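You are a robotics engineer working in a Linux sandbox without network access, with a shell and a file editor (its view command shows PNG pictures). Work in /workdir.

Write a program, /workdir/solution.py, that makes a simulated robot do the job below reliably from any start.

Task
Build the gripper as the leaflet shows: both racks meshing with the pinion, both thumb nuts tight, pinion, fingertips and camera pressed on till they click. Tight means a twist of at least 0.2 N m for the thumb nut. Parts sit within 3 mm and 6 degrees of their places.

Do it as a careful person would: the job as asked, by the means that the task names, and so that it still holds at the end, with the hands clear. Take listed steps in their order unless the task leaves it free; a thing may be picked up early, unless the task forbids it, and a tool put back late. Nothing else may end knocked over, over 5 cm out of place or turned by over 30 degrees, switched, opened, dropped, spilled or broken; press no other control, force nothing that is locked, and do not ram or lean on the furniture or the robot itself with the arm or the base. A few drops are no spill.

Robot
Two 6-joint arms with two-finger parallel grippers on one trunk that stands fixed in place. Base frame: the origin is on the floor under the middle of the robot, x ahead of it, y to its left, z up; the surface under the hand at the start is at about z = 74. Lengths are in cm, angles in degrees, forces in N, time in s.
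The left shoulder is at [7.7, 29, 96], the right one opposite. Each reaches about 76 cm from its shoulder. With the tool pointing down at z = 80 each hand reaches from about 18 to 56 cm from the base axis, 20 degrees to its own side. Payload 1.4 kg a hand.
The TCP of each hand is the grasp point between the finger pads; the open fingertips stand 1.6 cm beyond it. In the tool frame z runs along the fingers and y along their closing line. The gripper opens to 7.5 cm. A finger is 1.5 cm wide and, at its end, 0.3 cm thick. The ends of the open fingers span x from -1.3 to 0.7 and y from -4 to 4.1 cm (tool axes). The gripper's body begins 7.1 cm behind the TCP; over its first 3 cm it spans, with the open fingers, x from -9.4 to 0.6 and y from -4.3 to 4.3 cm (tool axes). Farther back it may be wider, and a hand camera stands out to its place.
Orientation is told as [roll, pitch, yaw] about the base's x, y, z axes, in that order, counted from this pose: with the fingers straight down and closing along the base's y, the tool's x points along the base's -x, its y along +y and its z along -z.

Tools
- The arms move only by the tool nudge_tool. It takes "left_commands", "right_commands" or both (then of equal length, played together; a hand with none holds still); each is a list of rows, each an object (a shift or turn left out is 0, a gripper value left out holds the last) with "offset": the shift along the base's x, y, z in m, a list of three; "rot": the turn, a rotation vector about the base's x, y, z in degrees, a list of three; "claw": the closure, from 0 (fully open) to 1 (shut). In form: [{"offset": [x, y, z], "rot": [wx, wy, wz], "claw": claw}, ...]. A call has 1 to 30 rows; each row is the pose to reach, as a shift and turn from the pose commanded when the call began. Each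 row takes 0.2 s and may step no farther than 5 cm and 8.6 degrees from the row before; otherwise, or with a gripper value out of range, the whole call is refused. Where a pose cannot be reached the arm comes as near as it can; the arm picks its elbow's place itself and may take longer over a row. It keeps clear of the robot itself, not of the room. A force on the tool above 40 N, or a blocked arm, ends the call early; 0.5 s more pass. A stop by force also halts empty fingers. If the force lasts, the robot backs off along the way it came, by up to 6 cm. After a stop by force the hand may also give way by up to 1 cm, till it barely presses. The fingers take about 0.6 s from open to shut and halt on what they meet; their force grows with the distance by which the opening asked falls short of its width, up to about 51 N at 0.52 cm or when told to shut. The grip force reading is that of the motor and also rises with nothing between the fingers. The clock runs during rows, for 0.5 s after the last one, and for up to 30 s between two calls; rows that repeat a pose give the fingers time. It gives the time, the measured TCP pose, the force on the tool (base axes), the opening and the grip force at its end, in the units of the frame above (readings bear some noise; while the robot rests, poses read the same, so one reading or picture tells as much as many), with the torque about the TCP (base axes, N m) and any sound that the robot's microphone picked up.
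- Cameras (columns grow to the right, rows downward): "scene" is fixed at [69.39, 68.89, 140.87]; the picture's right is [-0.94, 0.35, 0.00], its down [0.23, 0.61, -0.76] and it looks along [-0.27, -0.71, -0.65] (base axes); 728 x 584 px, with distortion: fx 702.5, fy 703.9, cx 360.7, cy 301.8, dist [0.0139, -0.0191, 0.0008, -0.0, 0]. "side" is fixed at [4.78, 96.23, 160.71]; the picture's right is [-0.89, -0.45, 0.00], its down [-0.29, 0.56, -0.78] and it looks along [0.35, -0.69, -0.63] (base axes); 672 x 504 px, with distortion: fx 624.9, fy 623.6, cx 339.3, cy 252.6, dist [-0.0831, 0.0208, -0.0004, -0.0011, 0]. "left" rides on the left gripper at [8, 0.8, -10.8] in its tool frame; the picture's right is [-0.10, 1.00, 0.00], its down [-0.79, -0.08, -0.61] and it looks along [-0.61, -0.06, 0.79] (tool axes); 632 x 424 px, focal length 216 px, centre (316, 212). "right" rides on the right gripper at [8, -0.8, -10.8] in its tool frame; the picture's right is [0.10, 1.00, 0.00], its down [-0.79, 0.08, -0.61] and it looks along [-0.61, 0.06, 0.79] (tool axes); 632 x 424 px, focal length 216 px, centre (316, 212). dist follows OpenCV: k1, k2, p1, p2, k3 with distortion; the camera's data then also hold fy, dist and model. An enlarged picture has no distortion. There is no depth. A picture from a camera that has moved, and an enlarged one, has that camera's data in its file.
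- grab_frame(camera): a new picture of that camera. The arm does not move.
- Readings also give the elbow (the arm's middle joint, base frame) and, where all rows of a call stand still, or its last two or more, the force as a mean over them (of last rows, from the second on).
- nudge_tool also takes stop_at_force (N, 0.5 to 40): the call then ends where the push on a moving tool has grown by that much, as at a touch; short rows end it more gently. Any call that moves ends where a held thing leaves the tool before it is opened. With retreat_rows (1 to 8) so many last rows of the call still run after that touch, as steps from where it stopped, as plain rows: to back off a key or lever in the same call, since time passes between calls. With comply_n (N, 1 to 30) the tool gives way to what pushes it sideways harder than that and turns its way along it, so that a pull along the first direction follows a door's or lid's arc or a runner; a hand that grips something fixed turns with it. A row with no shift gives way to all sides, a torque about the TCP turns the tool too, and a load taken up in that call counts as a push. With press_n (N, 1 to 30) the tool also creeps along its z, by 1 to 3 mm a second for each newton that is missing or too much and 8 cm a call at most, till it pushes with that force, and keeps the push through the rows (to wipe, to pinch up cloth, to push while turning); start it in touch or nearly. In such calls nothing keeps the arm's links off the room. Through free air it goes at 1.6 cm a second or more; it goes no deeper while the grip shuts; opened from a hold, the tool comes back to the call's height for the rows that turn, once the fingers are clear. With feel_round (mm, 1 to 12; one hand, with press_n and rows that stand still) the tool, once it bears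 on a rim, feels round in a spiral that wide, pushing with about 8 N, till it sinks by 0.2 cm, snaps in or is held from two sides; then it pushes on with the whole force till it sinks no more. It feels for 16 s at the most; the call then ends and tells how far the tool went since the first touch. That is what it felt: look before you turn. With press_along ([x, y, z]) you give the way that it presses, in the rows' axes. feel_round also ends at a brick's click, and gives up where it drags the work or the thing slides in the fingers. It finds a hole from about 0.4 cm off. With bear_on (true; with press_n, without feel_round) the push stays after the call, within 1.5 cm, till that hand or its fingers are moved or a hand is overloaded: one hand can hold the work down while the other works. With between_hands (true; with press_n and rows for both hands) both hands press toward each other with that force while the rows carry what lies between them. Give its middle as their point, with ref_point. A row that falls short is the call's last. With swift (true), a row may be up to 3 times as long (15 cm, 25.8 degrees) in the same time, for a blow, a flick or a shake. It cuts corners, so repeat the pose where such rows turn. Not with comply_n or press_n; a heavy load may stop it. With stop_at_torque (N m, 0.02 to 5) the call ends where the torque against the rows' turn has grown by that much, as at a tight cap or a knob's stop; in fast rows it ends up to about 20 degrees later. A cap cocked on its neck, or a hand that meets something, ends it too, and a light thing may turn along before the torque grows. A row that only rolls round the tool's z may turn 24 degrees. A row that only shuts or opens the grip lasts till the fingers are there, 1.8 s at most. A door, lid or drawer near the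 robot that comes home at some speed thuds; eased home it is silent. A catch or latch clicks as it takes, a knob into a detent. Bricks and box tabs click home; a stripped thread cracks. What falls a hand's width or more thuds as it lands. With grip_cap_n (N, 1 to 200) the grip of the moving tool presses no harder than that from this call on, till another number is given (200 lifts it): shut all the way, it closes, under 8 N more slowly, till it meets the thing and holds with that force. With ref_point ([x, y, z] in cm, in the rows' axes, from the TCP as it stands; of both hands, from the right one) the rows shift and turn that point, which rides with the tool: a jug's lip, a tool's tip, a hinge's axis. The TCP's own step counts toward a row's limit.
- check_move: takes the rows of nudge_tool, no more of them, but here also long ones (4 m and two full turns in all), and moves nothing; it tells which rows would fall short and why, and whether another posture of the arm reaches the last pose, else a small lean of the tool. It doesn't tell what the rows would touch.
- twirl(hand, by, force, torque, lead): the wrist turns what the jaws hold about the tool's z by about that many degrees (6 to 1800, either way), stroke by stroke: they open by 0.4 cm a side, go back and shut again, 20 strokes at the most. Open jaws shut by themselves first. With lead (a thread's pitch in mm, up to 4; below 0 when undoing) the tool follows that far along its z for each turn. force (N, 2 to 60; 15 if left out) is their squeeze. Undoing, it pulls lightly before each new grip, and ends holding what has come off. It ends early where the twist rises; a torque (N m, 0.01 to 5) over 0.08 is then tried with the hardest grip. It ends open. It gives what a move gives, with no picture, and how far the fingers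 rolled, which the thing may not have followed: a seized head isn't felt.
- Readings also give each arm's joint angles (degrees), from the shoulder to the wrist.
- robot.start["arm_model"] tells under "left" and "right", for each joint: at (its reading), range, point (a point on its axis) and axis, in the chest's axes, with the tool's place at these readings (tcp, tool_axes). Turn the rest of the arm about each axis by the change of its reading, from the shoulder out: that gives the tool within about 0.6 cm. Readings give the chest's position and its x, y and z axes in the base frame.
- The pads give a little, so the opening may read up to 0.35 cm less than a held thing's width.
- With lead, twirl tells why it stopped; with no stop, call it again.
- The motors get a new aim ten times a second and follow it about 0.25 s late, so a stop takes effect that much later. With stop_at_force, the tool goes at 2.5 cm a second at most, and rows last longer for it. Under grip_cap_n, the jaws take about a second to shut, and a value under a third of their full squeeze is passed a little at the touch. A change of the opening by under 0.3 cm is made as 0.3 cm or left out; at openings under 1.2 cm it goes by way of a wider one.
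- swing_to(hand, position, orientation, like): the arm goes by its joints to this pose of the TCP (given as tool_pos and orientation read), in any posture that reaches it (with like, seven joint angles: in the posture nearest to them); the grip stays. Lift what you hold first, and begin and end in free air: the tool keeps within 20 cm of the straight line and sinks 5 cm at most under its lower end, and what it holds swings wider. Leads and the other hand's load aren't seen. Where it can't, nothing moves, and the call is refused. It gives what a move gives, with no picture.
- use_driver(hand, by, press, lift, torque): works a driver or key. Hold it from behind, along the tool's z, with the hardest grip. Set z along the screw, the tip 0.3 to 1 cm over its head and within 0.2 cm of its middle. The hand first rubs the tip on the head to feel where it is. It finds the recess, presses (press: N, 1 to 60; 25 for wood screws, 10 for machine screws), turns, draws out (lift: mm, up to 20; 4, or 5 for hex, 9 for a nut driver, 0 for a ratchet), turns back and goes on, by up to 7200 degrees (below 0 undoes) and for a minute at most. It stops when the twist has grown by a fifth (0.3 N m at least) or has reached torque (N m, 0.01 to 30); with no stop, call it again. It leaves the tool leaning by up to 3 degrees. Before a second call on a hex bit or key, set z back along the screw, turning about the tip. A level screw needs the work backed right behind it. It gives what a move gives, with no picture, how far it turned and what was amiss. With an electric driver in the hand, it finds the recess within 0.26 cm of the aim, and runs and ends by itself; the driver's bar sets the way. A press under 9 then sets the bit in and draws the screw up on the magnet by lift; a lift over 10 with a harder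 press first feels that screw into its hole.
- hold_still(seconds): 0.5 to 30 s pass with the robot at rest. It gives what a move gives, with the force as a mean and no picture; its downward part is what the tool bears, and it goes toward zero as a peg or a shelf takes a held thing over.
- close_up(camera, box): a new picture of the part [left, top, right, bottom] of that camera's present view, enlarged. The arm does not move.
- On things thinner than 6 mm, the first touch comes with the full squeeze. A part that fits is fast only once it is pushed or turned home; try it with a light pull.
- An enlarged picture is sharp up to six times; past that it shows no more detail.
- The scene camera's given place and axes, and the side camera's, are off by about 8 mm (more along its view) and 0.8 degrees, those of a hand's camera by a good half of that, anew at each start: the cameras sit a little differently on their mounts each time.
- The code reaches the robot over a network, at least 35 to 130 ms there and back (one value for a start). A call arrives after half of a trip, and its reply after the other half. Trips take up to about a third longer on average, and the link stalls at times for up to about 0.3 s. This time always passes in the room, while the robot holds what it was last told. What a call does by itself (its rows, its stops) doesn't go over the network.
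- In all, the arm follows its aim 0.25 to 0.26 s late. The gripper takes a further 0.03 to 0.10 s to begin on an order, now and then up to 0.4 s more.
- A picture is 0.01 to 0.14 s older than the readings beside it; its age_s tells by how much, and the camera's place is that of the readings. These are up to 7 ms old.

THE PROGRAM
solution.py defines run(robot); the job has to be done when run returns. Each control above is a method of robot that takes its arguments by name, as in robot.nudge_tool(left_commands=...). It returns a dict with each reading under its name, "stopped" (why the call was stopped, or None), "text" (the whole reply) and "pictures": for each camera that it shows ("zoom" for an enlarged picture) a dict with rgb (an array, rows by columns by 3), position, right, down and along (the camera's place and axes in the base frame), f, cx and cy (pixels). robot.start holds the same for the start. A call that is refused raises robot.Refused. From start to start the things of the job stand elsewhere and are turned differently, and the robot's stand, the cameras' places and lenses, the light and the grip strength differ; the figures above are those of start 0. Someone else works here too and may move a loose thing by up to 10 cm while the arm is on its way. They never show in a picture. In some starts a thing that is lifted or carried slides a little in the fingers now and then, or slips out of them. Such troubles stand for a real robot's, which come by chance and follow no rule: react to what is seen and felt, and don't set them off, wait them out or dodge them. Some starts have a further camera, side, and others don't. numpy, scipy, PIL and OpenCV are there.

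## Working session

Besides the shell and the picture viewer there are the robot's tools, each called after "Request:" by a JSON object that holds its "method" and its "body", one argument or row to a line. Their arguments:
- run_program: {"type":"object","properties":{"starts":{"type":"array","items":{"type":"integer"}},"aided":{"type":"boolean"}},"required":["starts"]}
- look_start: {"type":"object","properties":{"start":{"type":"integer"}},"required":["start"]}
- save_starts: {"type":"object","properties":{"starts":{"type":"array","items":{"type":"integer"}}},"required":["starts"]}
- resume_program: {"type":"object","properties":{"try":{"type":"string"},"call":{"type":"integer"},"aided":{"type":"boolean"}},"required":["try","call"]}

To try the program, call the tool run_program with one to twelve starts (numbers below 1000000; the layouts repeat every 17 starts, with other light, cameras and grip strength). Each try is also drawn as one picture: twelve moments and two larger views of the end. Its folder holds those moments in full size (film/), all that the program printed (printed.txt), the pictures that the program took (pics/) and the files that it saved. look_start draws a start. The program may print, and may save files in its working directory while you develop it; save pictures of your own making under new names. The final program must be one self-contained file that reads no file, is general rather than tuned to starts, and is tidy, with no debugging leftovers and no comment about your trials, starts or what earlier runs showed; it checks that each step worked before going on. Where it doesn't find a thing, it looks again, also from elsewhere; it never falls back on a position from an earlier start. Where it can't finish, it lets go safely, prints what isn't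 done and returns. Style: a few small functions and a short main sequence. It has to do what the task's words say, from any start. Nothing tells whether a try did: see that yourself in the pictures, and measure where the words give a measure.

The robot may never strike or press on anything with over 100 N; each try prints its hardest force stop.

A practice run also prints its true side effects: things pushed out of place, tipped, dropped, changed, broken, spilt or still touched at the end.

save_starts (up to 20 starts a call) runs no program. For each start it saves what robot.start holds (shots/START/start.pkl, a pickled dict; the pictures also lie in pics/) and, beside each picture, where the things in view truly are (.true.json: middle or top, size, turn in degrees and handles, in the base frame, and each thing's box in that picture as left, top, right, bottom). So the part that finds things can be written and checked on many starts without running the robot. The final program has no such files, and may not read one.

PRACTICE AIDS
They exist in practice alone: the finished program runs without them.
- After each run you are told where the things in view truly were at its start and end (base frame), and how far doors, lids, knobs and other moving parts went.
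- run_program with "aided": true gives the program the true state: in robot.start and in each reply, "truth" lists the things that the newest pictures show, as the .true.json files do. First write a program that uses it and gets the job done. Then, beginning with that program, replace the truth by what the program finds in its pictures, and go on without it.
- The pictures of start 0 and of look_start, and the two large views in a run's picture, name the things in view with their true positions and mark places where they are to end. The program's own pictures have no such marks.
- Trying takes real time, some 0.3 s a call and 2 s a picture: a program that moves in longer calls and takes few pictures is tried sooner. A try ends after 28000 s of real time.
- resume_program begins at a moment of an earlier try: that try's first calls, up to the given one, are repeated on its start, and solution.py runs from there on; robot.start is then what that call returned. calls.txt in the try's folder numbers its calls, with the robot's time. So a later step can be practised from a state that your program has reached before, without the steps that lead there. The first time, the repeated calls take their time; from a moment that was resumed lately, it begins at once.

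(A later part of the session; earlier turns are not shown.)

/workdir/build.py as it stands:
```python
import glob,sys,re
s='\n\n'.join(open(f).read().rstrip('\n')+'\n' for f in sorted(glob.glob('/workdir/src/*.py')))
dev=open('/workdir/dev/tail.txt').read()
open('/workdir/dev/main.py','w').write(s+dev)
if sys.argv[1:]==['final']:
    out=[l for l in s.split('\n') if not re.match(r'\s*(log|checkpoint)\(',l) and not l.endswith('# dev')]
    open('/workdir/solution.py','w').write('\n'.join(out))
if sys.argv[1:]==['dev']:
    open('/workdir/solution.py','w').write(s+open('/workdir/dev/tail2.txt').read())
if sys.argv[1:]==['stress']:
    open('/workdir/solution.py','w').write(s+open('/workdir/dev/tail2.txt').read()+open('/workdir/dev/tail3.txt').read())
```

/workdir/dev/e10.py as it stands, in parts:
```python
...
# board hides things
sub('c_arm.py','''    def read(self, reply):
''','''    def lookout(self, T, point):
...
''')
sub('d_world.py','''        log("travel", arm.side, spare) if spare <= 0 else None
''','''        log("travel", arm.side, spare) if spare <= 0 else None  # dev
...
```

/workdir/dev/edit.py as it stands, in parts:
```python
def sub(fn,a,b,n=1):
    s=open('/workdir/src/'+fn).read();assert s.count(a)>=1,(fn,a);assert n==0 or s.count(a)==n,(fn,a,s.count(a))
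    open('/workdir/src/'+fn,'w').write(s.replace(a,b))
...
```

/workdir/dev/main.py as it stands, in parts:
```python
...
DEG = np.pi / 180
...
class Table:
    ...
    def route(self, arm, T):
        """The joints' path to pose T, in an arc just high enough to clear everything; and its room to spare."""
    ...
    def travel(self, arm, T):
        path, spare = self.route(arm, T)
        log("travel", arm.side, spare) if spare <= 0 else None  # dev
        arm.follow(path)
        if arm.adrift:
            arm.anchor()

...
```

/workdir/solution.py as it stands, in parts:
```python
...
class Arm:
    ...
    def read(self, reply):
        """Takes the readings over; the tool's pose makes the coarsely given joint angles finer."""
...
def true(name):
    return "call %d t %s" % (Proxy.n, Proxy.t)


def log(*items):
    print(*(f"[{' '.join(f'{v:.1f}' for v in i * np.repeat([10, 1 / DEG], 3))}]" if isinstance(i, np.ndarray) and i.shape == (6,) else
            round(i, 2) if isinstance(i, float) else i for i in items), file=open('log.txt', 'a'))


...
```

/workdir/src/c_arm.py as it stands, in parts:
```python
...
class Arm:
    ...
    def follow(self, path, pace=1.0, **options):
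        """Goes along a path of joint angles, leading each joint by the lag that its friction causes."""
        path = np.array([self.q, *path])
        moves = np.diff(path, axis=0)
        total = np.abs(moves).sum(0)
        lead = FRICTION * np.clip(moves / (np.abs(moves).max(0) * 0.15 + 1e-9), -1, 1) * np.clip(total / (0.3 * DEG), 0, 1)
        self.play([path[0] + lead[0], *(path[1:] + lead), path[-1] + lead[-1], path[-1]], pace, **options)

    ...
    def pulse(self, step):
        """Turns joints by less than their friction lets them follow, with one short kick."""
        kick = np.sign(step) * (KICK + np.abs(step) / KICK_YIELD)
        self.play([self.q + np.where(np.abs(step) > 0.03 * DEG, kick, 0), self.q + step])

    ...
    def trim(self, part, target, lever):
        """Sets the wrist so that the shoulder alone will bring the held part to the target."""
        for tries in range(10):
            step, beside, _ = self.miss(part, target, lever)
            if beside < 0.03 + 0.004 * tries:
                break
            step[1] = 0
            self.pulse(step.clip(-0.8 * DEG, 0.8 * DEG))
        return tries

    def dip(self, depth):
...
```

```bash
cd /workdir && cat src/f_plan.py
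```

```text
# ---------------------------------------------------------------- choosing hands and grasps

# Where a part can be pinched: the closing axis, the width, the point, and the cost of choosing that grip.
GRIPS = dict(body=[(Y, 5.8, (2, 0, 2.6), 0), (Y, 5.8, (-2, 0, 2.6), 0)],
             servo=[(Y, 2.0, (1, 0, 3.45), 0), (X, 5.4, (1, 0, 2.9), 1.5), (Z, 3.75, (1.8, 0, 1.87), 4)],
             pinion=[(Y, 2.7, (0, 0, 0.72), 0), (spin(11.25)[:3, 1], 2.67, (0, 0, 0.5), 4)],
             bearing=[(Y, 2.2, (0, 0, 0.62), 0), (Z, 0.68, (0, 0, 0.34), 4)],
             rack=[(Y, 0.81, (1.79, 0, 3.7), 0), (X, 1.14, (1.79, 0, 3.7), 0.2), (X, 6.4, (0, 0.16, 2.0), 6),
                   (Z, 2.69, (-0.3, 0.1, 1.35), 6)],
             spacer=[(Y, 1.4, (0, 0, 1.5), 0), (Z, 2.3, (0, 0, 1.15), 4)],
             cover=[(Y, 5.8, (0, 0, 0.3), 0)],
             nut=[(Y, 2.5, (0, 0, 0.85), 0), (Z, 1.3, (0, 0, 0.65), 4)],
             finger=[(X, 1.29, (0, 1.87, 2.8), 0), (Y, 1.77, (0, 1.87, 2.8), 0.2)],
             tip=[(Y, 2.28, (0, 0, 1.4), 0), (X, 1.49, (0, 0, 1.4), 1.5), (Z, 2.5, (0, 0, 1.25), 1.5)],
             camera=[(X, 2.2, (0, 0, 1.7), 0), (Y, 1.6, (0, 0, 1.7), 1.5), (Z, 3.2, (0, 0, 1.6), 1.5)])
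# In how many turns about its upright axis a part looks the same.
TURNS = dict(pinion=16, bearing=24, spacer=24, nut=24, cover=2, tip=2, camera=2)
# A thumb nut's strokes: their angle and the hand's possible headings in degrees, and the hand's height over the nut.
STROKE, HEADINGS, NUT_GRIP = 180, range(0, 360, 15), 2.2


@cache
def twins(name):
    count = TURNS.get(name, 1)
    return np.array([spin(360 * k / count) for k in range(count)])


@cache
def grasps(name, off_middle):
    """The tool's poses in the part's frame, all round each closing axis; the width held at each, and its cost."""
    poses, widths, costs = [], [], []
    shifts = [(0, 0), *ring(0.5, 4)] if off_middle else [(0, 0)]
    for (axis, width, point, cost), flip, angle, (dx, dz) in product(GRIPS[name], (1, -1), range(0, 360, 10), shifts):
        along = spin(angle, axis)[:3, :3] @ (X if axis[2] else -Z)
        slant = abs((angle + 45) % 90 - 45) * DEG
        beyond = (0.5 - 0.6 * np.sin(slant)) / np.cos(slant)
        T = pose(point, np.c_[np.cross(flip * axis, along), flip * axis, along]) @ pose([dx, 0, dz + beyond - 1.55])
        if SHAPES[name].distance(apply(T, np.array([[-0.2, 0, 1.1]]))) < 0.1 or dx == dz == 0:
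            poses.append(T)
            widths.append(width)
            costs.append(cost + 4 * np.hypot(dx, dz))
    return np.array(poses), np.array(widths), np.array(costs)


def laid(name, R, xy):
    """The part resting on the table with this orientation and with its middle over xy."""
    T, shape = pose(turn=R[:3, :3]), SHAPES[name]
    return pose([*(xy - apply(T, shape.middle)[:2]), TABLE - apply(T, shape.vertices)[:, 2].min()]) @ T


def free_spots(table, thing, count=11):
    """Places in easy reach, spread over the table, with as much room round them as can be had."""
    grid = np.array(list(product(np.arange(26, 52, 1.5), np.arange(-42, 46, 1.5), [TABLE + 0.3])))
    gaps = CELL * cv2.distanceTransform(table.mat, cv2.DIST_L2, 3)[table.cell(grid)]
    for other in table.things(thing):
        gaps = np.minimum(gaps, other.shape.distance(apply(inv(other.T), grid)))
    spots = []
    for near in [(34, 0), (34, 28), (34, -28), (44, 14), (44, -14), (32, 14), (32, -14), (45, 30), (45, -30), (44, 0), (34, 42)][:count]:
        merit = gaps.clip(max=10) - 0.4 * np.linalg.norm(grid[:, :2] - near, axis=1)
        if gaps.max() > min(thing.shape.radius + 1.5, 6):
            spots.append(grid[np.where(gaps > min(thing.shape.radius + 1.5, 6), merit, -99).argmax(), :2])
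            gaps[np.linalg.norm(grid[:, :2] - spots[-1], axis=1) < 5] = 0
    return spots


def free_places(table, thing, spots, postures):
    """The part laid on the spots in these orientations, where it then keeps clear of other things."""
    places = [laid(thing.name, R, xy) for xy in spots for R in postures]
    return [T for T in places if thing.shape.radius < 4.5 or stands_free(table, thing, T, 1.5)]


def strain(arm, tools, lift, slant=0.15, margin=0):
    """How awkward these tool poses are for the arm, if it also has to rise from them; inf if out of reach."""
    cost = np.full(tools.shape[:-2], np.inf)
    lean = np.arccos(-tools[..., 2, 2].clip(-1, 1)) / DEG
    lens = tools @ arm.mount[:, 3]
    usable = (np.abs(tools[..., 2, 1]) < slant) & (lean < 62) & ((lens[..., 0] > 21) | (lens[..., 2] > 84))
    low, high = arm.angles(tools[usable]), arm.angles(raised(tools[usable], lift))
    room = np.minimum(arm.room(low), arm.room(high))
    stretch = np.nan_to_num(50 - np.minimum(low[:, 2], high[:, 2]) / DEG).clip(0)
    fold = np.nan_to_num(-20 - low[:, 3] / DEG).clip(0)
    near = (room > 3) & (tools[usable][:, 0, 3] < 38)
    points = hand_points(4)[0][::4] @ tools[usable][near][:, :3, :3].swapaxes(1, 2) + tools[usable][near][:, None, :3, 3]
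    room[near] = np.minimum(room[near], 3 * (off_board(points).min(1) - margin) - 1)
    cost[usable] = np.where(room > 3, np.square([lean[usable] / 30, (16 - room).clip(0) / 10, stretch / 10, fold / 8]).sum(0), np.inf)
    return cost


def stroke_strain(arms, nuts, margin=0):
    """How awkward a stroke on a nut at these poses is, for each arm and each heading that it may start at."""
    tools = np.array([nuts @ tool_pose(NUT_GRIP * Z, yaw) for yaw in HEADINGS])
    cost = np.array([strain(arm, tools, 4, margin=margin) for arm in arms])
    return np.max([np.roll(cost, k, 1) for k in range(STROKE // HEADINGS.step + 1)], 0)


def fits(table, arm, thing, T, grasp, width, spare):
    """Whether the hand, opened wider than the part by `spare`, can come down round the part at pose T."""
    points, room = hand_points(min(width + spare, OPEN))
    if thing.shape.distance(apply(grasp, np.vstack([points, hand_points(width + 0.2)[0]]))).min() < 0:
        return False
    return all(table.clearance(apply(raised(T @ grasp, up), points), room, table.things(thing)) > 0
               and leeway(arm, arm.angles(raised(T @ grasp, 1.6 * up)), points) > -0.6 * up for up in (0, 1.5, 3))


def stands_free(table, thing, T, margin):
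    """Whether the part keeps this far from all other things at pose T."""
    points = apply(T, thing.shape.cloud())
    return all(other.shape.distance(apply(inv(other.T), points)).min() > margin for other in table.things(thing))


def hindrance(table, arm, thing, T, grasp, width, seated):
    """The extra cost of this grasp at pose T: inf where the hand has no room, some where its camera sees badly."""
    if not fits(table, arm, thing, T, grasp, width, 0.7 if seated else 1.6):
        return np.inf
    if not seated or thing.name == "body":
        return arm.lookout(T @ grasp, apply(T, thing.shape.middle))
    mouth = raised(T, ENTRY[thing.name])
    arm.lens.camera = mouth @ grasp @ arm.mount
    in_sight = next(arm.lens.group_edges(table.assembly(), table.body, [(thing.shape, mouth, 0.08)], 2))
    ray = np.linspace(apply(mouth, thing.shape.middle), arm.lens.camera[:3, 3], 30)[3:]
    hidden = thing.name == "camera" and table.clearance(ray, np.zeros(len(ray)), table.things(thing)) < 0.7
    return 16 * hidden + 8 * (len(in_sight) < 130)


def grasp_costs(table, poses, holds):
    """How awkward each hold is on a part at each of these poses, for one arm and then the other."""
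    tools, points = poses[:, None] @ holds, hand_points(3)[0]
    clear = (tools[..., 2, :3] @ points[ConvexHull(points).vertices].T).min(-1) + tools[..., 2, 3] > TABLE + 0.05
    costs = {arm: np.where(clear, strain(arm, tools, 5), np.inf) for arm in table.arms}
    for arm, T in table.shunned:
        costs[arm] += 6 * np.exp(-(((tools - T) ** 2).sum(-2) @ [3, 3, 3, 0.1]))
    return np.hstack(list(costs.values()))


def plan(table, thing, seat, freely=False):
    """The first move on the part's best way to its seat, which may lead by places on the table.

    Gives the arm, the part's pose (of those that look alike), the grasp, its width, where the part
    goes, and whether that is the seat. `freely` also allows grasps off the middle and rests on any side.
    """
    name, (holds, widths, extra), arms = thing.name, grasps(thing.name, freely), table.arms
    between = [side for side in sides(name)[1:] if (freely or thing.T[2, 2] - 0.1 < side[2, 2]) and side[2, 2] < 0.45]
    postures = [spin(yaw) for yaw in range(0, 360 // TURNS.get(name, 1), 30)]
    postures += [spin(yaw) @ side for side in between for yaw in range(0, 360, 30)]
    spots = free_spots(table, thing, 5 if freely or len(between) > 2 else 11)
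    places = [thing.T, *free_places(table, thing, spots, postures), seat]
    poses = np.array(places)[:, None] @ twins(name)
    cost = np.array([grasp_costs(table, alike, holds) for alike in poses]) + np.tile(extra, 2)
    cost[-1] *= 5
    checked = set()
    while True:
        best, rest = cost.min(1), np.r_[np.full(len(places) - 1, np.inf), 0]
        for _ in range(4):
            onward = (best + rest[:, None])[1:]
            total = best + onward.min(0) + 4
            rest[:-1] = total.min(1)[:-1]
        if rest[0] == np.inf and not freely:
            return plan(table, thing, seat, True)
        if rest[0] == np.inf:
            raise Trouble(f"there is no way to bring the {name} to its seat")
        stops, here = [], 0
        while here != len(places) - 1:
            g = total[here].argmin()
            there = onward[:, g].argmin() + 1
            stops += [(k, cost[k, :, g].argmin(), g) for k in (here, there)]
            here = there
        if checked.issuperset(stops):
            (_, twin, g), (there, last_twin, _) = stops[:2]
            plan.info = rest[0], len(stops) // 2, len(checked)  # dev
            return (arms[g // len(holds)], poses[0, twin], holds[g % len(holds)], widths[g % len(holds)],
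                    poses[there, last_twin], len(stops) == 2)
        for k, twin, g in set(stops) - checked:
            a, h = divmod(g, len(holds))
            cost[k, twin, g] += hindrance(table, arms[a], thing, poses[k, twin], holds[h], widths[h], k == len(places) - 1)
        checked.update(stops)


def spare_place(table, arm):
    """The easiest free place for the held part, on the side that is about lowest now."""
    held, T = arm.held, arm.tool() @ arm.held.T
    side = max((side @ twin for side in sides(held.name) for twin in twins(held.name)), key=lambda side: side[2, :3] @ T[2, :3])
    places = np.array(free_places(table, held, free_spots(table, held), [spin(yaw) @ side for yaw in range(0, 360, 20)]))
    cost = strain(arm, places @ inv(held.T), 5, 1.0) + np.linalg.norm(places[:, :3, 3] - T[:3, 3], axis=1) / 20
    order = np.argsort(cost)
    return next((T for T in places[order[:40]] if fits(table, arm, held, T, inv(held.T), held.width, 1.6)), places[order[0]])


def awkwardness(arms, bodies):
    """How hard the work on a body at each of these poses would be, with the fingers straight down."""
    def each(tools):
        return np.array([strain(arm, bodies @ np.array(tools)[:, None], 5) for arm in arms])
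    cost = each([tool_pose((0, -3.94, 4.3), -90, -35), tool_pose((0, -3.94, 4.3), 90, 40)]).min((0, 1))
    for stud in (STUD, BACK @ STUD):
        cost += stroke_strain(arms, bodies @ raised(stud, 3), 2).min((0, 1))
    for z in (5, 13):
        cost += 2 * each([tool_pose((0, 0, z), yaw) for yaw in (0, 180)]).min((0, 1))
    return cost


def can_take(table, thing):
    holds, widths, _ = grasps(thing.name, True)
    poses = thing.T @ twins(thing.name)[:12]
    cost = np.array([strain(arm, poses[:, None] @ holds, 5) for arm in table.arms])
    return any(fits(table, table.arms[a], thing, poses[twin], holds[g], widths[g], 1.9)
               for a, twin, g in np.argwhere(cost < np.inf)[np.argsort(cost[cost < np.inf])[:120]])


def leaves_room(table, T):
    """Whether each part can still be taken when the gripper grows at pose T, or has crept toward that part."""
    trial = Table(table.arms)
    for name, _, _ in STEPS:
        for thing in table.loose:
            way = (thing.middle - T[:3, 3]) * [1, 1, 0]
            trial.body = pose(2 * unit(way)) @ T
            if thing.name == name and np.linalg.norm(way) < 28 and not can_take(trial, thing) and can_take(Table(table.arms), thing):
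                return False
        trial.body = T
        trial.built.append((name, inv(T) @ trial.seat()))
    return True


def work_places(table, body):
    """Poses for the body that make the work easy, the best first; its present one counts as somewhat better."""
    poses = np.array([body.T] + [pose([x, y, TABLE]) @ spin(yaw)
                                 for x, y, yaw in product(np.arange(33, 47, 2.5), np.arange(-35, 41, 2.5), range(0, 360, 20))])
    cost = np.max([awkwardness(table.arms, pose(dx * X) @ poses) for dx in (-3.5, 1)], 0)
    cost[1:] += 1.5 + np.linalg.norm(poses[1:, :2, 3] - [37, 0], axis=1) / 40
    cramped = np.full((1, 3), np.inf)
    for k in np.argsort(cost)[:np.isfinite(cost).sum()]:
        free = k == 0 or table.mat[table.cell(apply(poses[k], body.shape.vertices))].all() and stands_free(table, body, poses[k], 2.5)
        if free and cdist(cramped, [poses[k, :3, 3]]).min() > 2.5:
            if leaves_room(table, poses[k]):
                yield poses[k]
            else:
                cramped = np.vstack([cramped, poses[k, :3, 3]])


# ---------------------------------------------------------------- the leaflet's steps

# Each part, the earlier one that it goes on (0 is the body), and its seat in that one's frame.
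PITCH_RADIUS = 1.2
RACK, STUD, BACK = pose([0.41, -1.875, 2.7]), pose([5.2, 0, 3.2]), spin(180)
STEPS = [("servo", 0, pose([0, 0, 0.5])), ("pinion", 1, pose([0, 0, 3.9])), ("bearing", 2, pose([0, 0, 1.0])),
         ("rack", 0, RACK), ("rack", 0, BACK @ RACK), ("spacer", 0, STUD), ("spacer", 0, BACK @ STUD),
         ("cover", 0, pose([0, 0, 5.5])), ("nut", 0, raised(STUD, 3.58)), ("nut", 0, BACK @ raised(STUD, 3.58)),
         ("finger", 4, pose([1.79, 0, 3.45])), ("finger", 5, pose([1.79, 0, 3.45])),
         ("tip", 11, pose([0, 1.875, 4.0])), ("tip", 12, pose([0, 1.875, 4.0])), ("camera", 0, pose([0, -3.94, 1.72]))]
# How far above its seat a part meets what guides it, and the parts that click home.
ENTRY = dict(servo=2.65, pinion=0.42, bearing=0.8, rack=0.82, spacer=4.3, cover=2.0, nut=0.72, finger=1.35, tip=2.0, camera=1.1)
CLICKS = ("pinion", "tip", "camera")
# How far outside of its seat a part comes down, to pass the pinion or the cover.
DETOUR = dict(rack=0.6, camera=2.0)
# How far above its seat a part is caught by its chamfer or its teeth, so that a sideways shove centres it.
CAUGHT = dict(pinion=0.36, rack=0.62, camera=1.0)
```

```bash
cd /workdir && cat src/g_job.py; cat dev/tail2.txt
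```

```text
# ---------------------------------------------------------------- taking and leaving parts

def pick(table, arm, thing, grasp, width):
    """Looks at the part on the way down, and takes it."""
    top = thing.top - apply(thing.T @ grasp, 1.55 * Z)[2]
    hover = arm.above(thing.T @ grasp, top + 3.0)
    outward = arm.lookout(hover, thing.middle)
    arm.opening = min(width + 1.8, OPEN)
    table.travel(arm, pose(outward * X) @ hover)
    table.loose.remove(thing)
    table.lost = thing.middle
    locate(table, arm, thing, 1.5)
    if outward > 1:
        table.travel(arm, arm.above(thing.T @ grasp, top + 2.5))
    arm.line(arm.above(thing.T @ grasp, top + 0.6), 0.7)
    if not arm.lookout(arm.tool(), thing.middle):
        locate(table, arm, thing, 0.5)
    arm.line(thing.T @ grasp, 0.5)
    arm.settle(thing.T @ grasp)
    log("settled", error(arm.tool(), thing.T @ grasp))
    arm.open_to(0)
    T = inv(arm.tool()) @ thing.T
    arm.held = Thing(thing.name, pose([0, -(T @ grasp)[1, 3], 0]) @ T, width=width)
    if holding(arm):
        arm.rise(3.5)
        if outward := arm.lookout(arm.tool(), apply(arm.tool(), arm.held.middle)):
            table.travel(arm, pose(outward * X) @ arm.tool())
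    check_hold(arm)


def let_go(table, arm):
    """Opens the hand as far as there is room, and rises clear of the part; gives the part as it was left."""
    held, thing = arm.held, Thing(arm.held.name, arm.tool() @ arm.held.T)
    spare = next((spare for spare in (1.8, 1.2) if fits(table, arm, thing, thing.T, inv(held.T), held.width, spare)), 0.7)
    arm.open_to(held.width + spare)
    arm.held, table.lost = None, thing.middle
    arm.rise(thing.top - apply(arm.tool(), 1.55 * Z)[2] + 2.5)
    return thing


def put_down(table, arm, goal):
    """Sets the held part on the table; gives it as it stands there."""
    table.travel(arm, arm.above(goal @ inv(arm.held.T), 2.5))
    with suppress(Trouble):
        check_hold(arm)
    if not holding(arm):
        raise Trouble(f"the {arm.held.name} is not in the hand")
    arm.line(raised(goal @ inv(arm.held.T), -0.4), 0.5)
    log("put", error(goal, arm.tool() @ arm.held.T))
    thing = let_go(table, arm)
    return Thing(thing.name, pose((thing.middle - apply(goal, thing.shape.middle)) * [1, 1, 0]) @ goal)


def fetch(table, name, goal):
    """Takes a part of this kind, by way of the table if need be, so that it can go to the goal; gives the arm."""
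    parts = [thing for thing in table.loose if thing.name == name]
    if not parts:
        raise Trouble(f"the {name} is not to be found")
    thing = min(parts, key=lambda thing: np.linalg.norm(thing.middle - goal[:3, 3]))
    for _ in range(6):
        arm, thing.T, grasp, width, place, last = plan(table, thing, goal)
        log("==", name, arm.side, plan.info[1], "w", width, "at", thing.middle.round(), "lean", *(round(np.sign((T @ grasp)[2, 0]) * -np.arccos(-(T @ grasp)[2, 2].clip(-1, 1)) / DEG) for T in (thing.T, place)))
        table.make_way(arm)
        table.trying = arm, thing.T @ grasp
        pick(table, arm, thing, grasp, width)
        table.trying = arm, place @ grasp
        if last:
            arm.held.T = arm.held.T @ inv(place) @ goal
            return arm
        thing = put_down(table, arm, place)
        table.loose.append(thing)
    raise Trouble(f"the {name} cannot be held as its seat needs")


# ---------------------------------------------------------------- building parts in

def detour(table):
    """The shift from over the next part's seat to where it passes the parts that are built in."""
    return pose(-DETOUR.get(STEPS[len(table.built) - 1][0], 0) * table.seat()[:3, 1])


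def line_up(table, arm, shift):
    """Brings the held part by sight to where the shoulder alone will lower it to its shifted seat; gives the way left."""
    held = arm.held
    lever = 0 if TURNS.get(held.name) == 24 else held.shape.radius
    for look in range(7):
        mouth = shift @ table.seat()
        _, beside, tilt = arm.miss(held.T, mouth, lever)
        gap = (arm.tool() @ held.T)[2, 3] - mouth[2, 3]
        log("line_up", look, "beside", beside, "tilt", tilt / DEG, "gap", gap)
        if gap > 1.3 or beside > 0.45 or tilt > 3 * DEG:
            if gap < 1:
                arm.rise(1.5 - gap)
            goal = mouth @ inv(held.T)
            if held.name in DETOUR and gap > 1.3:
                for height in (gap + 0.3, 0.65) if look else (0.65,):
                    arm.line(raised(detour(table) @ goal, height), 1.0)
            arc = arm.jacobian(arm.solve(goal))[:3, 1]
            goal = pose(arc / arc[2] * 0.65) @ goal
            arm.line(goal, 1.0)
            if look > 1:
                arm.settle(goal)
        elif gap < 0.18:
            arm.dip(gap - 0.55)
        elif beside > 0.035 + 0.007 * look:
            arm.trim(held.T, mouth, lever)
        else:
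            return gap
        sight(table, arm)
    return (arm.tool() @ held.T)[2, 3] - (shift @ table.seat())[2, 3]


def shove(table, name, off):
    """The sideways force that centres a part which is caught at the mouth of its seat; else none."""
    across = table.body[:3, 1]
    way = -across * (across @ off[:3]) if name == "rack" else -off[:3] * [1, 1, 0]
    caught = name in CAUGHT and off[2] < CAUGHT[name] and 0.05 < np.linalg.norm(way) < 0.5
    return unit(way) * min(1.2 + 13 * np.linalg.norm(way), 4) * caught


def sink(table, arm, height):
    """Takes the part down from this height for as long as it gives way or is in line; gives where it ends, 0 if home."""
    held = arm.held
    clicks = held.name in CLICKS
    forces = [19, 25, 30] if clicks else [5, 5, 8] if held.name == "rack" else [5, 8]
    while "snap" not in arm.sounds or not clicks:
        off = sight(table, arm)
        log("sink", off)
        if off[2] < (0.6 if held.name == "spacer" else 0.17) and not clicks:
            break
        aside = shove(table, held.name, off)
        if 0.4 < off[2] < height - 0.25 and not aside.any():
            arm.line(raised(table.seat(), -0.15) @ inv(held.T), 0.6)
        elif forces and (aside.any() or np.hypot(*off[:2]) < (0.2 if off[2] < ENTRY[held.name] - 0.25 else 0.1)):
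            arm.press((arm.tool() @ held.T)[:3, 3], forces.pop(0), aside)
        else:
            return max(off[2], 0.01)
        height = off[2]
    return 0


def insert(table, arm):
    """Brings the held part into its seat; where it is held up, it tries again a little to each side."""
    held, arm.sounds = arm.held, ""
    height = entry = ENTRY[held.name]
    for x, y in [(0, 0), (0, 0), (1, 0), (-1, 0), (0, 1), (0, -1), (0, 0)]:
        aside = table.body[:3, :2] @ (x, y)
        if height > entry - 0.7:
            arm.dip(line_up(table, arm, pose(0.06 * aside + entry * Z)) + 0.55)
            height = entry
        else:
            arm.rise(0.6)
            arm.line(pose(0.2 * aside - 0.15 * Z) @ table.seat() @ inv(held.T), 0.6)
        height = sink(table, arm, height)
        if height == 0:
            return
    raise Trouble(f"the {held.name} does not go home")


def leave(table, arm):
    """Lets go of the part in its seat, and makes sure that it sits there."""
    name, seat, k = arm.held.name, inv(table.body) @ table.seat(), len(table.built)
    let_go(table, arm)
    table.built.append((name, seat))
    pictures = [find_body(table, arm), *side_picture(table, arm)]
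    pictures[0] = arm.look(apply(table.body @ seat, SHAPES[name].vertices))
    at, score = refit(table, pictures, k, [0.2, 0.2, 0.2, 0.03, 0.03, 0.1])
    own = refit(table, pictures[:1], k, [0.2, 0.2, 0.2, 0.03, 0.03, 0.1])  # dev
    if name not in CLICKS and (score < 0.3 or np.linalg.norm(change(seat, at)[:3]) > 0.25):
        table.built.pop()
        table.loose += [Thing(name, table.body @ at)] * (score > 0.35)
        raise Trouble(f"the {name} does not sit in its place")
    if name in PLAY:
        table.built[k] = name, refit(table, pictures, k)[0]


# ---------------------------------------------------------------- tightening the thumb nuts

# A nut's height in the body when it is down, and the pitch of its thread.
NUT_DOWN, PITCH = 6.15, 0.1
# The twists (N m, beyond what free turning takes) that show a tight nut: alone, and with the body turning along.
FIRM, STIFF = 0.27, 0.22


def stroke(table, arm, k, usual):
    """Turns the k-th part, a nut, piece by piece till it feels firm; gives the angle turned and the twist after each piece.

    The hand presses the body on the table meanwhile, so that it stays.
    """
    arm.open_to(0)
    if abs(arm.gap - 2.4) > 0.3:
        raise Trouble("the nut is not between the fingers")
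    axis, twists, nut = arm.tool()[:3, 3], [], table.built[k][1]
    piece = 15 if nut[2, 3] < NUT_DOWN + 0.1 else 30
    path = np.array([q + arm.load(q, axis, -14 * Z) for q in arm.round_about(arm.tool(), axis, -STROKE, 7.6)])
    arm.play(np.linspace(arm.q, path[0], 4)[1:])
    for rows in np.split(path[1:], STROKE // piece):
        arm.play(rows)
        twists.append(arm.reply[arm.side + "_torque"][2])
        table.built[k] = "nut", raised(nut, -min(PITCH * piece * len(twists) / 360, nut[2, 3] - NUT_DOWN))
        if twists[-1] > usual + FIRM or len(twists) > 1 and min(twists[-2:]) > usual + STIFF:
            break
    log("stroke", str(np.array(twists).round(2)), "usual", usual, "gap", arm.gap, arm.reply[arm.side + "_wrist_force"], true("nut"))
    arm.rest()
    arm.open_to(3.6)
    return piece * len(twists), twists


def screw_down(table, k):
    """Turns the k-th part, a thumb nut, till it is down and tight."""
    nut = table.built[k][1]
    cost = stroke_strain(table.arms, table.body @ nut)
    if cost.min() == np.inf:
        raise Trouble("the nut is out of reach")
    a, heading = np.unravel_index(cost.argmin(), cost.shape)
    arm, hold = table.arms[a], raised(nut, NUT_DOWN - nut[2, 3]) @ tool_pose(NUT_GRIP * Z, HEADINGS[heading])
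    table.make_way(arm)
    arm.opening = 4.0
    table.travel(arm, raised(table.body @ hold, 3))
    for height in (1.9, 0):
        find_body(table, arm, 1.0)
        start = raised(level(table.body) @ hold, height)
        arm.line(start, 0.6)
        arm.settle(start)
    for _ in range(24):
        usual, before = np.median(table.free_twists), table.body
        turn, twists = stroke(table, arm, k, usual)
        arm.follow(arm.round_about(start, start[:3, 3], -turn, 20)[::-1], 2.8, swift=True)
        find_body(table, arm, 1.0, [before @ nut @ spin(-a) @ inv(nut) for a in (7, 14, 21, 28) if turn < STROKE or twists[-1] > usual + STIFF])
        if twists[-1] > usual + (STIFF if change(before, table.body)[5] < -5 * DEG else FIRM):
            arm.rise(3.5)
            if table.built[k][1][2, 3] > NUT_DOWN + 0.2:
                raise Trouble("the nut jams before it is down")
            return
        table.free_twists += twists
        start = level(table.body) @ hold
        arm.settle(start)
    raise Trouble("the nut does not get tight")


# ---------------------------------------------------------------- the job

def place_body(table):
    """Stands the body where the hands can work on it from above."""
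    body = next((thing for thing in table.loose if thing.name == "body"), None)
    if body is None:
        raise Trouble("the body is not to be found")
    for goal in islice(work_places(table, body), 6):
        if np.all(goal == body.T):
            break
        try:
            plan(table, body, goal)
        except Trouble:
            continue
        table.loose.append(body := put_down(table, fetch(table, "body", goal), goal))
        break
    table.loose.remove(body)
    table.body = body.T


def build_in(table):
    """Brings the leaflet's next part to its seat."""
    name = STEPS[len(table.built) - 1][0]
    arm = fetch(table, name, table.seat())
    table.travel(arm, arm.above(detour(table) @ table.seat() @ inv(arm.held.T), ENTRY[name] + 2.5))
    arm.anchor()
    checkpoint("hover", arm.side)
    check_hold(arm)
    find_body(table, arm, 1.5)
    post_helper(table, arm, ENTRY[name] + 0.4)
    sight(table, arm)
    insert(table, arm)
    leave(table, arm)
    log("TRUE", true(name))


def free_hands(table):
    """Sets down what a hand still holds, and lifts the hands off the work."""
    for arm in table.arms:
        arm.rest()
        if holding(arm):
            arm.rise(5)
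            table.make_way(arm)
            put_down(table, arm, spare_place(table, arm))
        elif arm is not table.helper and arm.tool()[2, 3] < TABLE + 16:
            if arm.opening == 0:
                arm.open_to(max(arm.gap, arm.held.width if arm.held else 0) + 0.8)
            arm.rise(4)
        if arm.held:
            table.lost, arm.held = arm.tool()[:3, 3], None
    table.make_way()


def persist(table, step, *details):
    """Tries a step again after trouble, with free hands and after looking for what has got lost."""
    for attempt in range(10):
        try:
            if attempt:
                free_hands(table)
            if attempt and step is not survey:
                search(table, attempt > 2)
            return step(table, *details)
        except Trouble as trouble:
            log("TROUBLE", trouble, true(None))
            table.shunned += [table.trying] * (table.trying is not None)
            table.trying, cause = None, trouble
    raise cause


def run(robot):
    table, done = Table([Arm(robot, side) for side in ("left", "right")]), 0
    try:
        persist(table, survey)
        persist(table, place_body)
        for name, _, _ in STEPS:
            checkpoint("begin")
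            persist(table, build_in)
            if name == "nut":
                checkpoint("screw")
                for k in reversed([k for k, (part, _) in enumerate(table.built) if part == "nut"]):
                    persist(table, screw_down, k)
            done += 1
    except Trouble as trouble:
        print(f"Not done, since {trouble}:", ", ".join(name for name, _, _ in STEPS[done:]))
    with suppress(Trouble):
        free_hands(table)


import pickle, sys, time, types
_run = run


def true(name):
    return "call %d t %s" % (Proxy.n, Proxy.t)


def log(*items):
    print(*(f"[{' '.join(f'{v:.1f}' for v in i * np.repeat([10, 1 / DEG], 3))}]" if isinstance(i, np.ndarray) and i.shape == (6,) else
            round(i, 2) if isinstance(i, float) else i for i in items), file=open('log.txt', 'a'))


class Proxy:
    n, t, table, truth = 0, 0, None, []

    def __init__(s, robot):
        s._r, s.start = robot, robot.start

    def __getattr__(s, k):
        if k.startswith('_'):
            raise AttributeError(k)
        f = getattr(s._r, k)
        if isinstance(f, type):
            return f

        def g(**a):
            Proxy.n += 1
            if Proxy.n > 3600:
                raise Trouble('dev abort')
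            r = f(**a)
            Proxy.t = r.get('t', Proxy.t)
            Proxy.truth = r.get('truth') or Proxy.truth
            with open('replies.txt', 'a') as o:
                o.write(f"#{Proxy.n} {k} {({x: y for x, y in a.items() if 'commands' not in x})} rows={len(a.get('left_commands', a.get('right_commands', [])))}\n{r['text']}\n")
            if r.get('stopped') or r.get('heard'):
                log('#%d' % Proxy.n, 'stopped:', r.get('stopped'), 'heard:', r.get('heard'))
            return r
        return g


def checkpoint(tag, side=None):
    table = Proxy.table
    keep = [(a.robot, a.reply, a.lens.smooth, a.lens.rgb) for a in table.arms]
    for a in table.arms:
        a.robot = a.reply = a.lens.smooth = a.lens.rgb = None
    if tag != 'hover':
        with suppress(Exception):
            pickle.dump((Proxy.n, table, side), open(f'{len(table.built)}{tag}_{Proxy.n}.pkl', 'wb'))
    for a, k in zip(table.arms, keep):
        a.robot, a.reply, a.lens.smooth, a.lens.rgb = k
    if tag == 'begin':
        log('STEP', len(table.built), 'call', Proxy.n, 't', Proxy.t, 'cpu %.0f' % time.process_time())


def run(robot):
    np.set_printoptions(precision=2, suppress=True, linewidth=200)
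    module = sys.modules['main'] = types.ModuleType('main')
    for c in (Table, Arm, Thing, Shape, Picture):
        c.__module__ = 'main'
        setattr(module, c.__name__, c)
    init = Table.__init__

    def grab(t, arms):
        init(t, arms)
        Proxy.table = Proxy.table or t
    Table.__init__ = grab
    pickle.dump(robot.start, open('start.pkl', 'wb'))
    try:
        _run(Proxy(robot))
    except Exception as e:
        import traceback
        log(traceback.format_exc())
        print('CRASH', repr(e)[:100])
    print('built', len(Proxy.table.built) - 1, 'calls', Proxy.n, 't', Proxy.t)
```

```bash
cd /workdir && python3 build.py final && python3 - <<'E'
import ast,builtins,re
s=open('solution.py').read()
t=ast.parse(s)
print(len(s.split('\n')), 'lines; longest', max(map(len,s.split('\n'))))
for w in ('log(','checkpoint','# dev','true(','plan.info','open(','pickle'):
    print(w,[i+1 for i,l in enumerate(s.split('\n')) if w in l])
# unused names
import symtable
defs=[n.name for n in ast.walk(t) if isinstance(n,(ast.FunctionDef,ast.ClassDef))]
for d in defs:
    if len(re.findall(r'\b'+d+r'\b',s))<2 and not d.startswith('__'): print('unused def',d)
for n in t.body:
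    if isinstance(n,ast.Assign):
        for x in ast.walk(n.targets[0]):
            if isinstance(x,ast.Name) and len(re.findall(r'\b'+x.id+r'\b',s))<2: print('unused const',x.id)
for f in ast.walk(t):
    if isinstance(f,ast.FunctionDef):
        st={n.id for n in ast.walk(f) if isinstance(n,ast.Name) and isinstance(n.ctx,ast.Store)}
        ld={n.id for n in ast.walk(f) if isinstance(n,ast.Name) and isinstance(n.ctx,ast.Load)}
        args={a.arg for a in f.args.args}
        u=(st|args)-ld-{'_','self'}
        if u: print(f.name,u)
E
python3 build.py dev; cp -r src src_048
```

```text
1970 lines; longest 147
log( [417, 1363, 1367, 1368]
checkpoint []
# dev []
true( []
plan.info []
open( []
pickle []
unused def run
travel {'spare'}
```

```bash
cd /workdir && grep -n "trim(" src/*.py && cat dev/edit.py && cd dev && python3 - <<'E'
from edit import sub
sub('d_world.py','''        path, spare = self.route(arm, T)
        log("travel", arm.side, spare) if spare <= 0 else None  # dev
        arm.follow(path)
''','''        arm.follow(self.route(arm, T)[0])
''')
sub('c_arm.py','''            self.pulse(step.clip(-0.8 * DEG, 0.8 * DEG))
        return tries
''','''            self.pulse(step.clip(-0.8 * DEG, 0.8 * DEG))
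''')
E
cd .. && python3 build.py dev && python3 -c "import ast;ast.parse(open('solution.py').read())" && rm -rf src_048 && cp -r src src_048 && mkdir -p dev048 && cp dev/main.py dev048/ && cp dev047/rec.py dev048/ 2>/dev/null; ls dev047
```

```text
src/c_arm.py:267:    def trim(self, part, target, lever):
src/g_job.py:106:            arm.trim(held.T, mouth, lever)
def sub(fn,a,b,n=1):
    s=open('/workdir/src/'+fn).read();assert s.count(a)>=1,(fn,a);assert n==0 or s.count(a)==n,(fn,a,s.count(a))
    open('/workdir/src/'+fn,'w').write(s.replace(a,b))
def between(fn,a,b,new):
    s=open('/workdir/src/'+fn).read();i=s.index(a);j=s.index(b,i) if b else len(s)
    open('/workdir/src/'+fn,'w').write(s[:i]+new+s[j:])
flips.py
hook.py
main.py
plot.py
rec.py
replay.py
stuck.py
surv.py
t79.py
t98.py
v79.py
```

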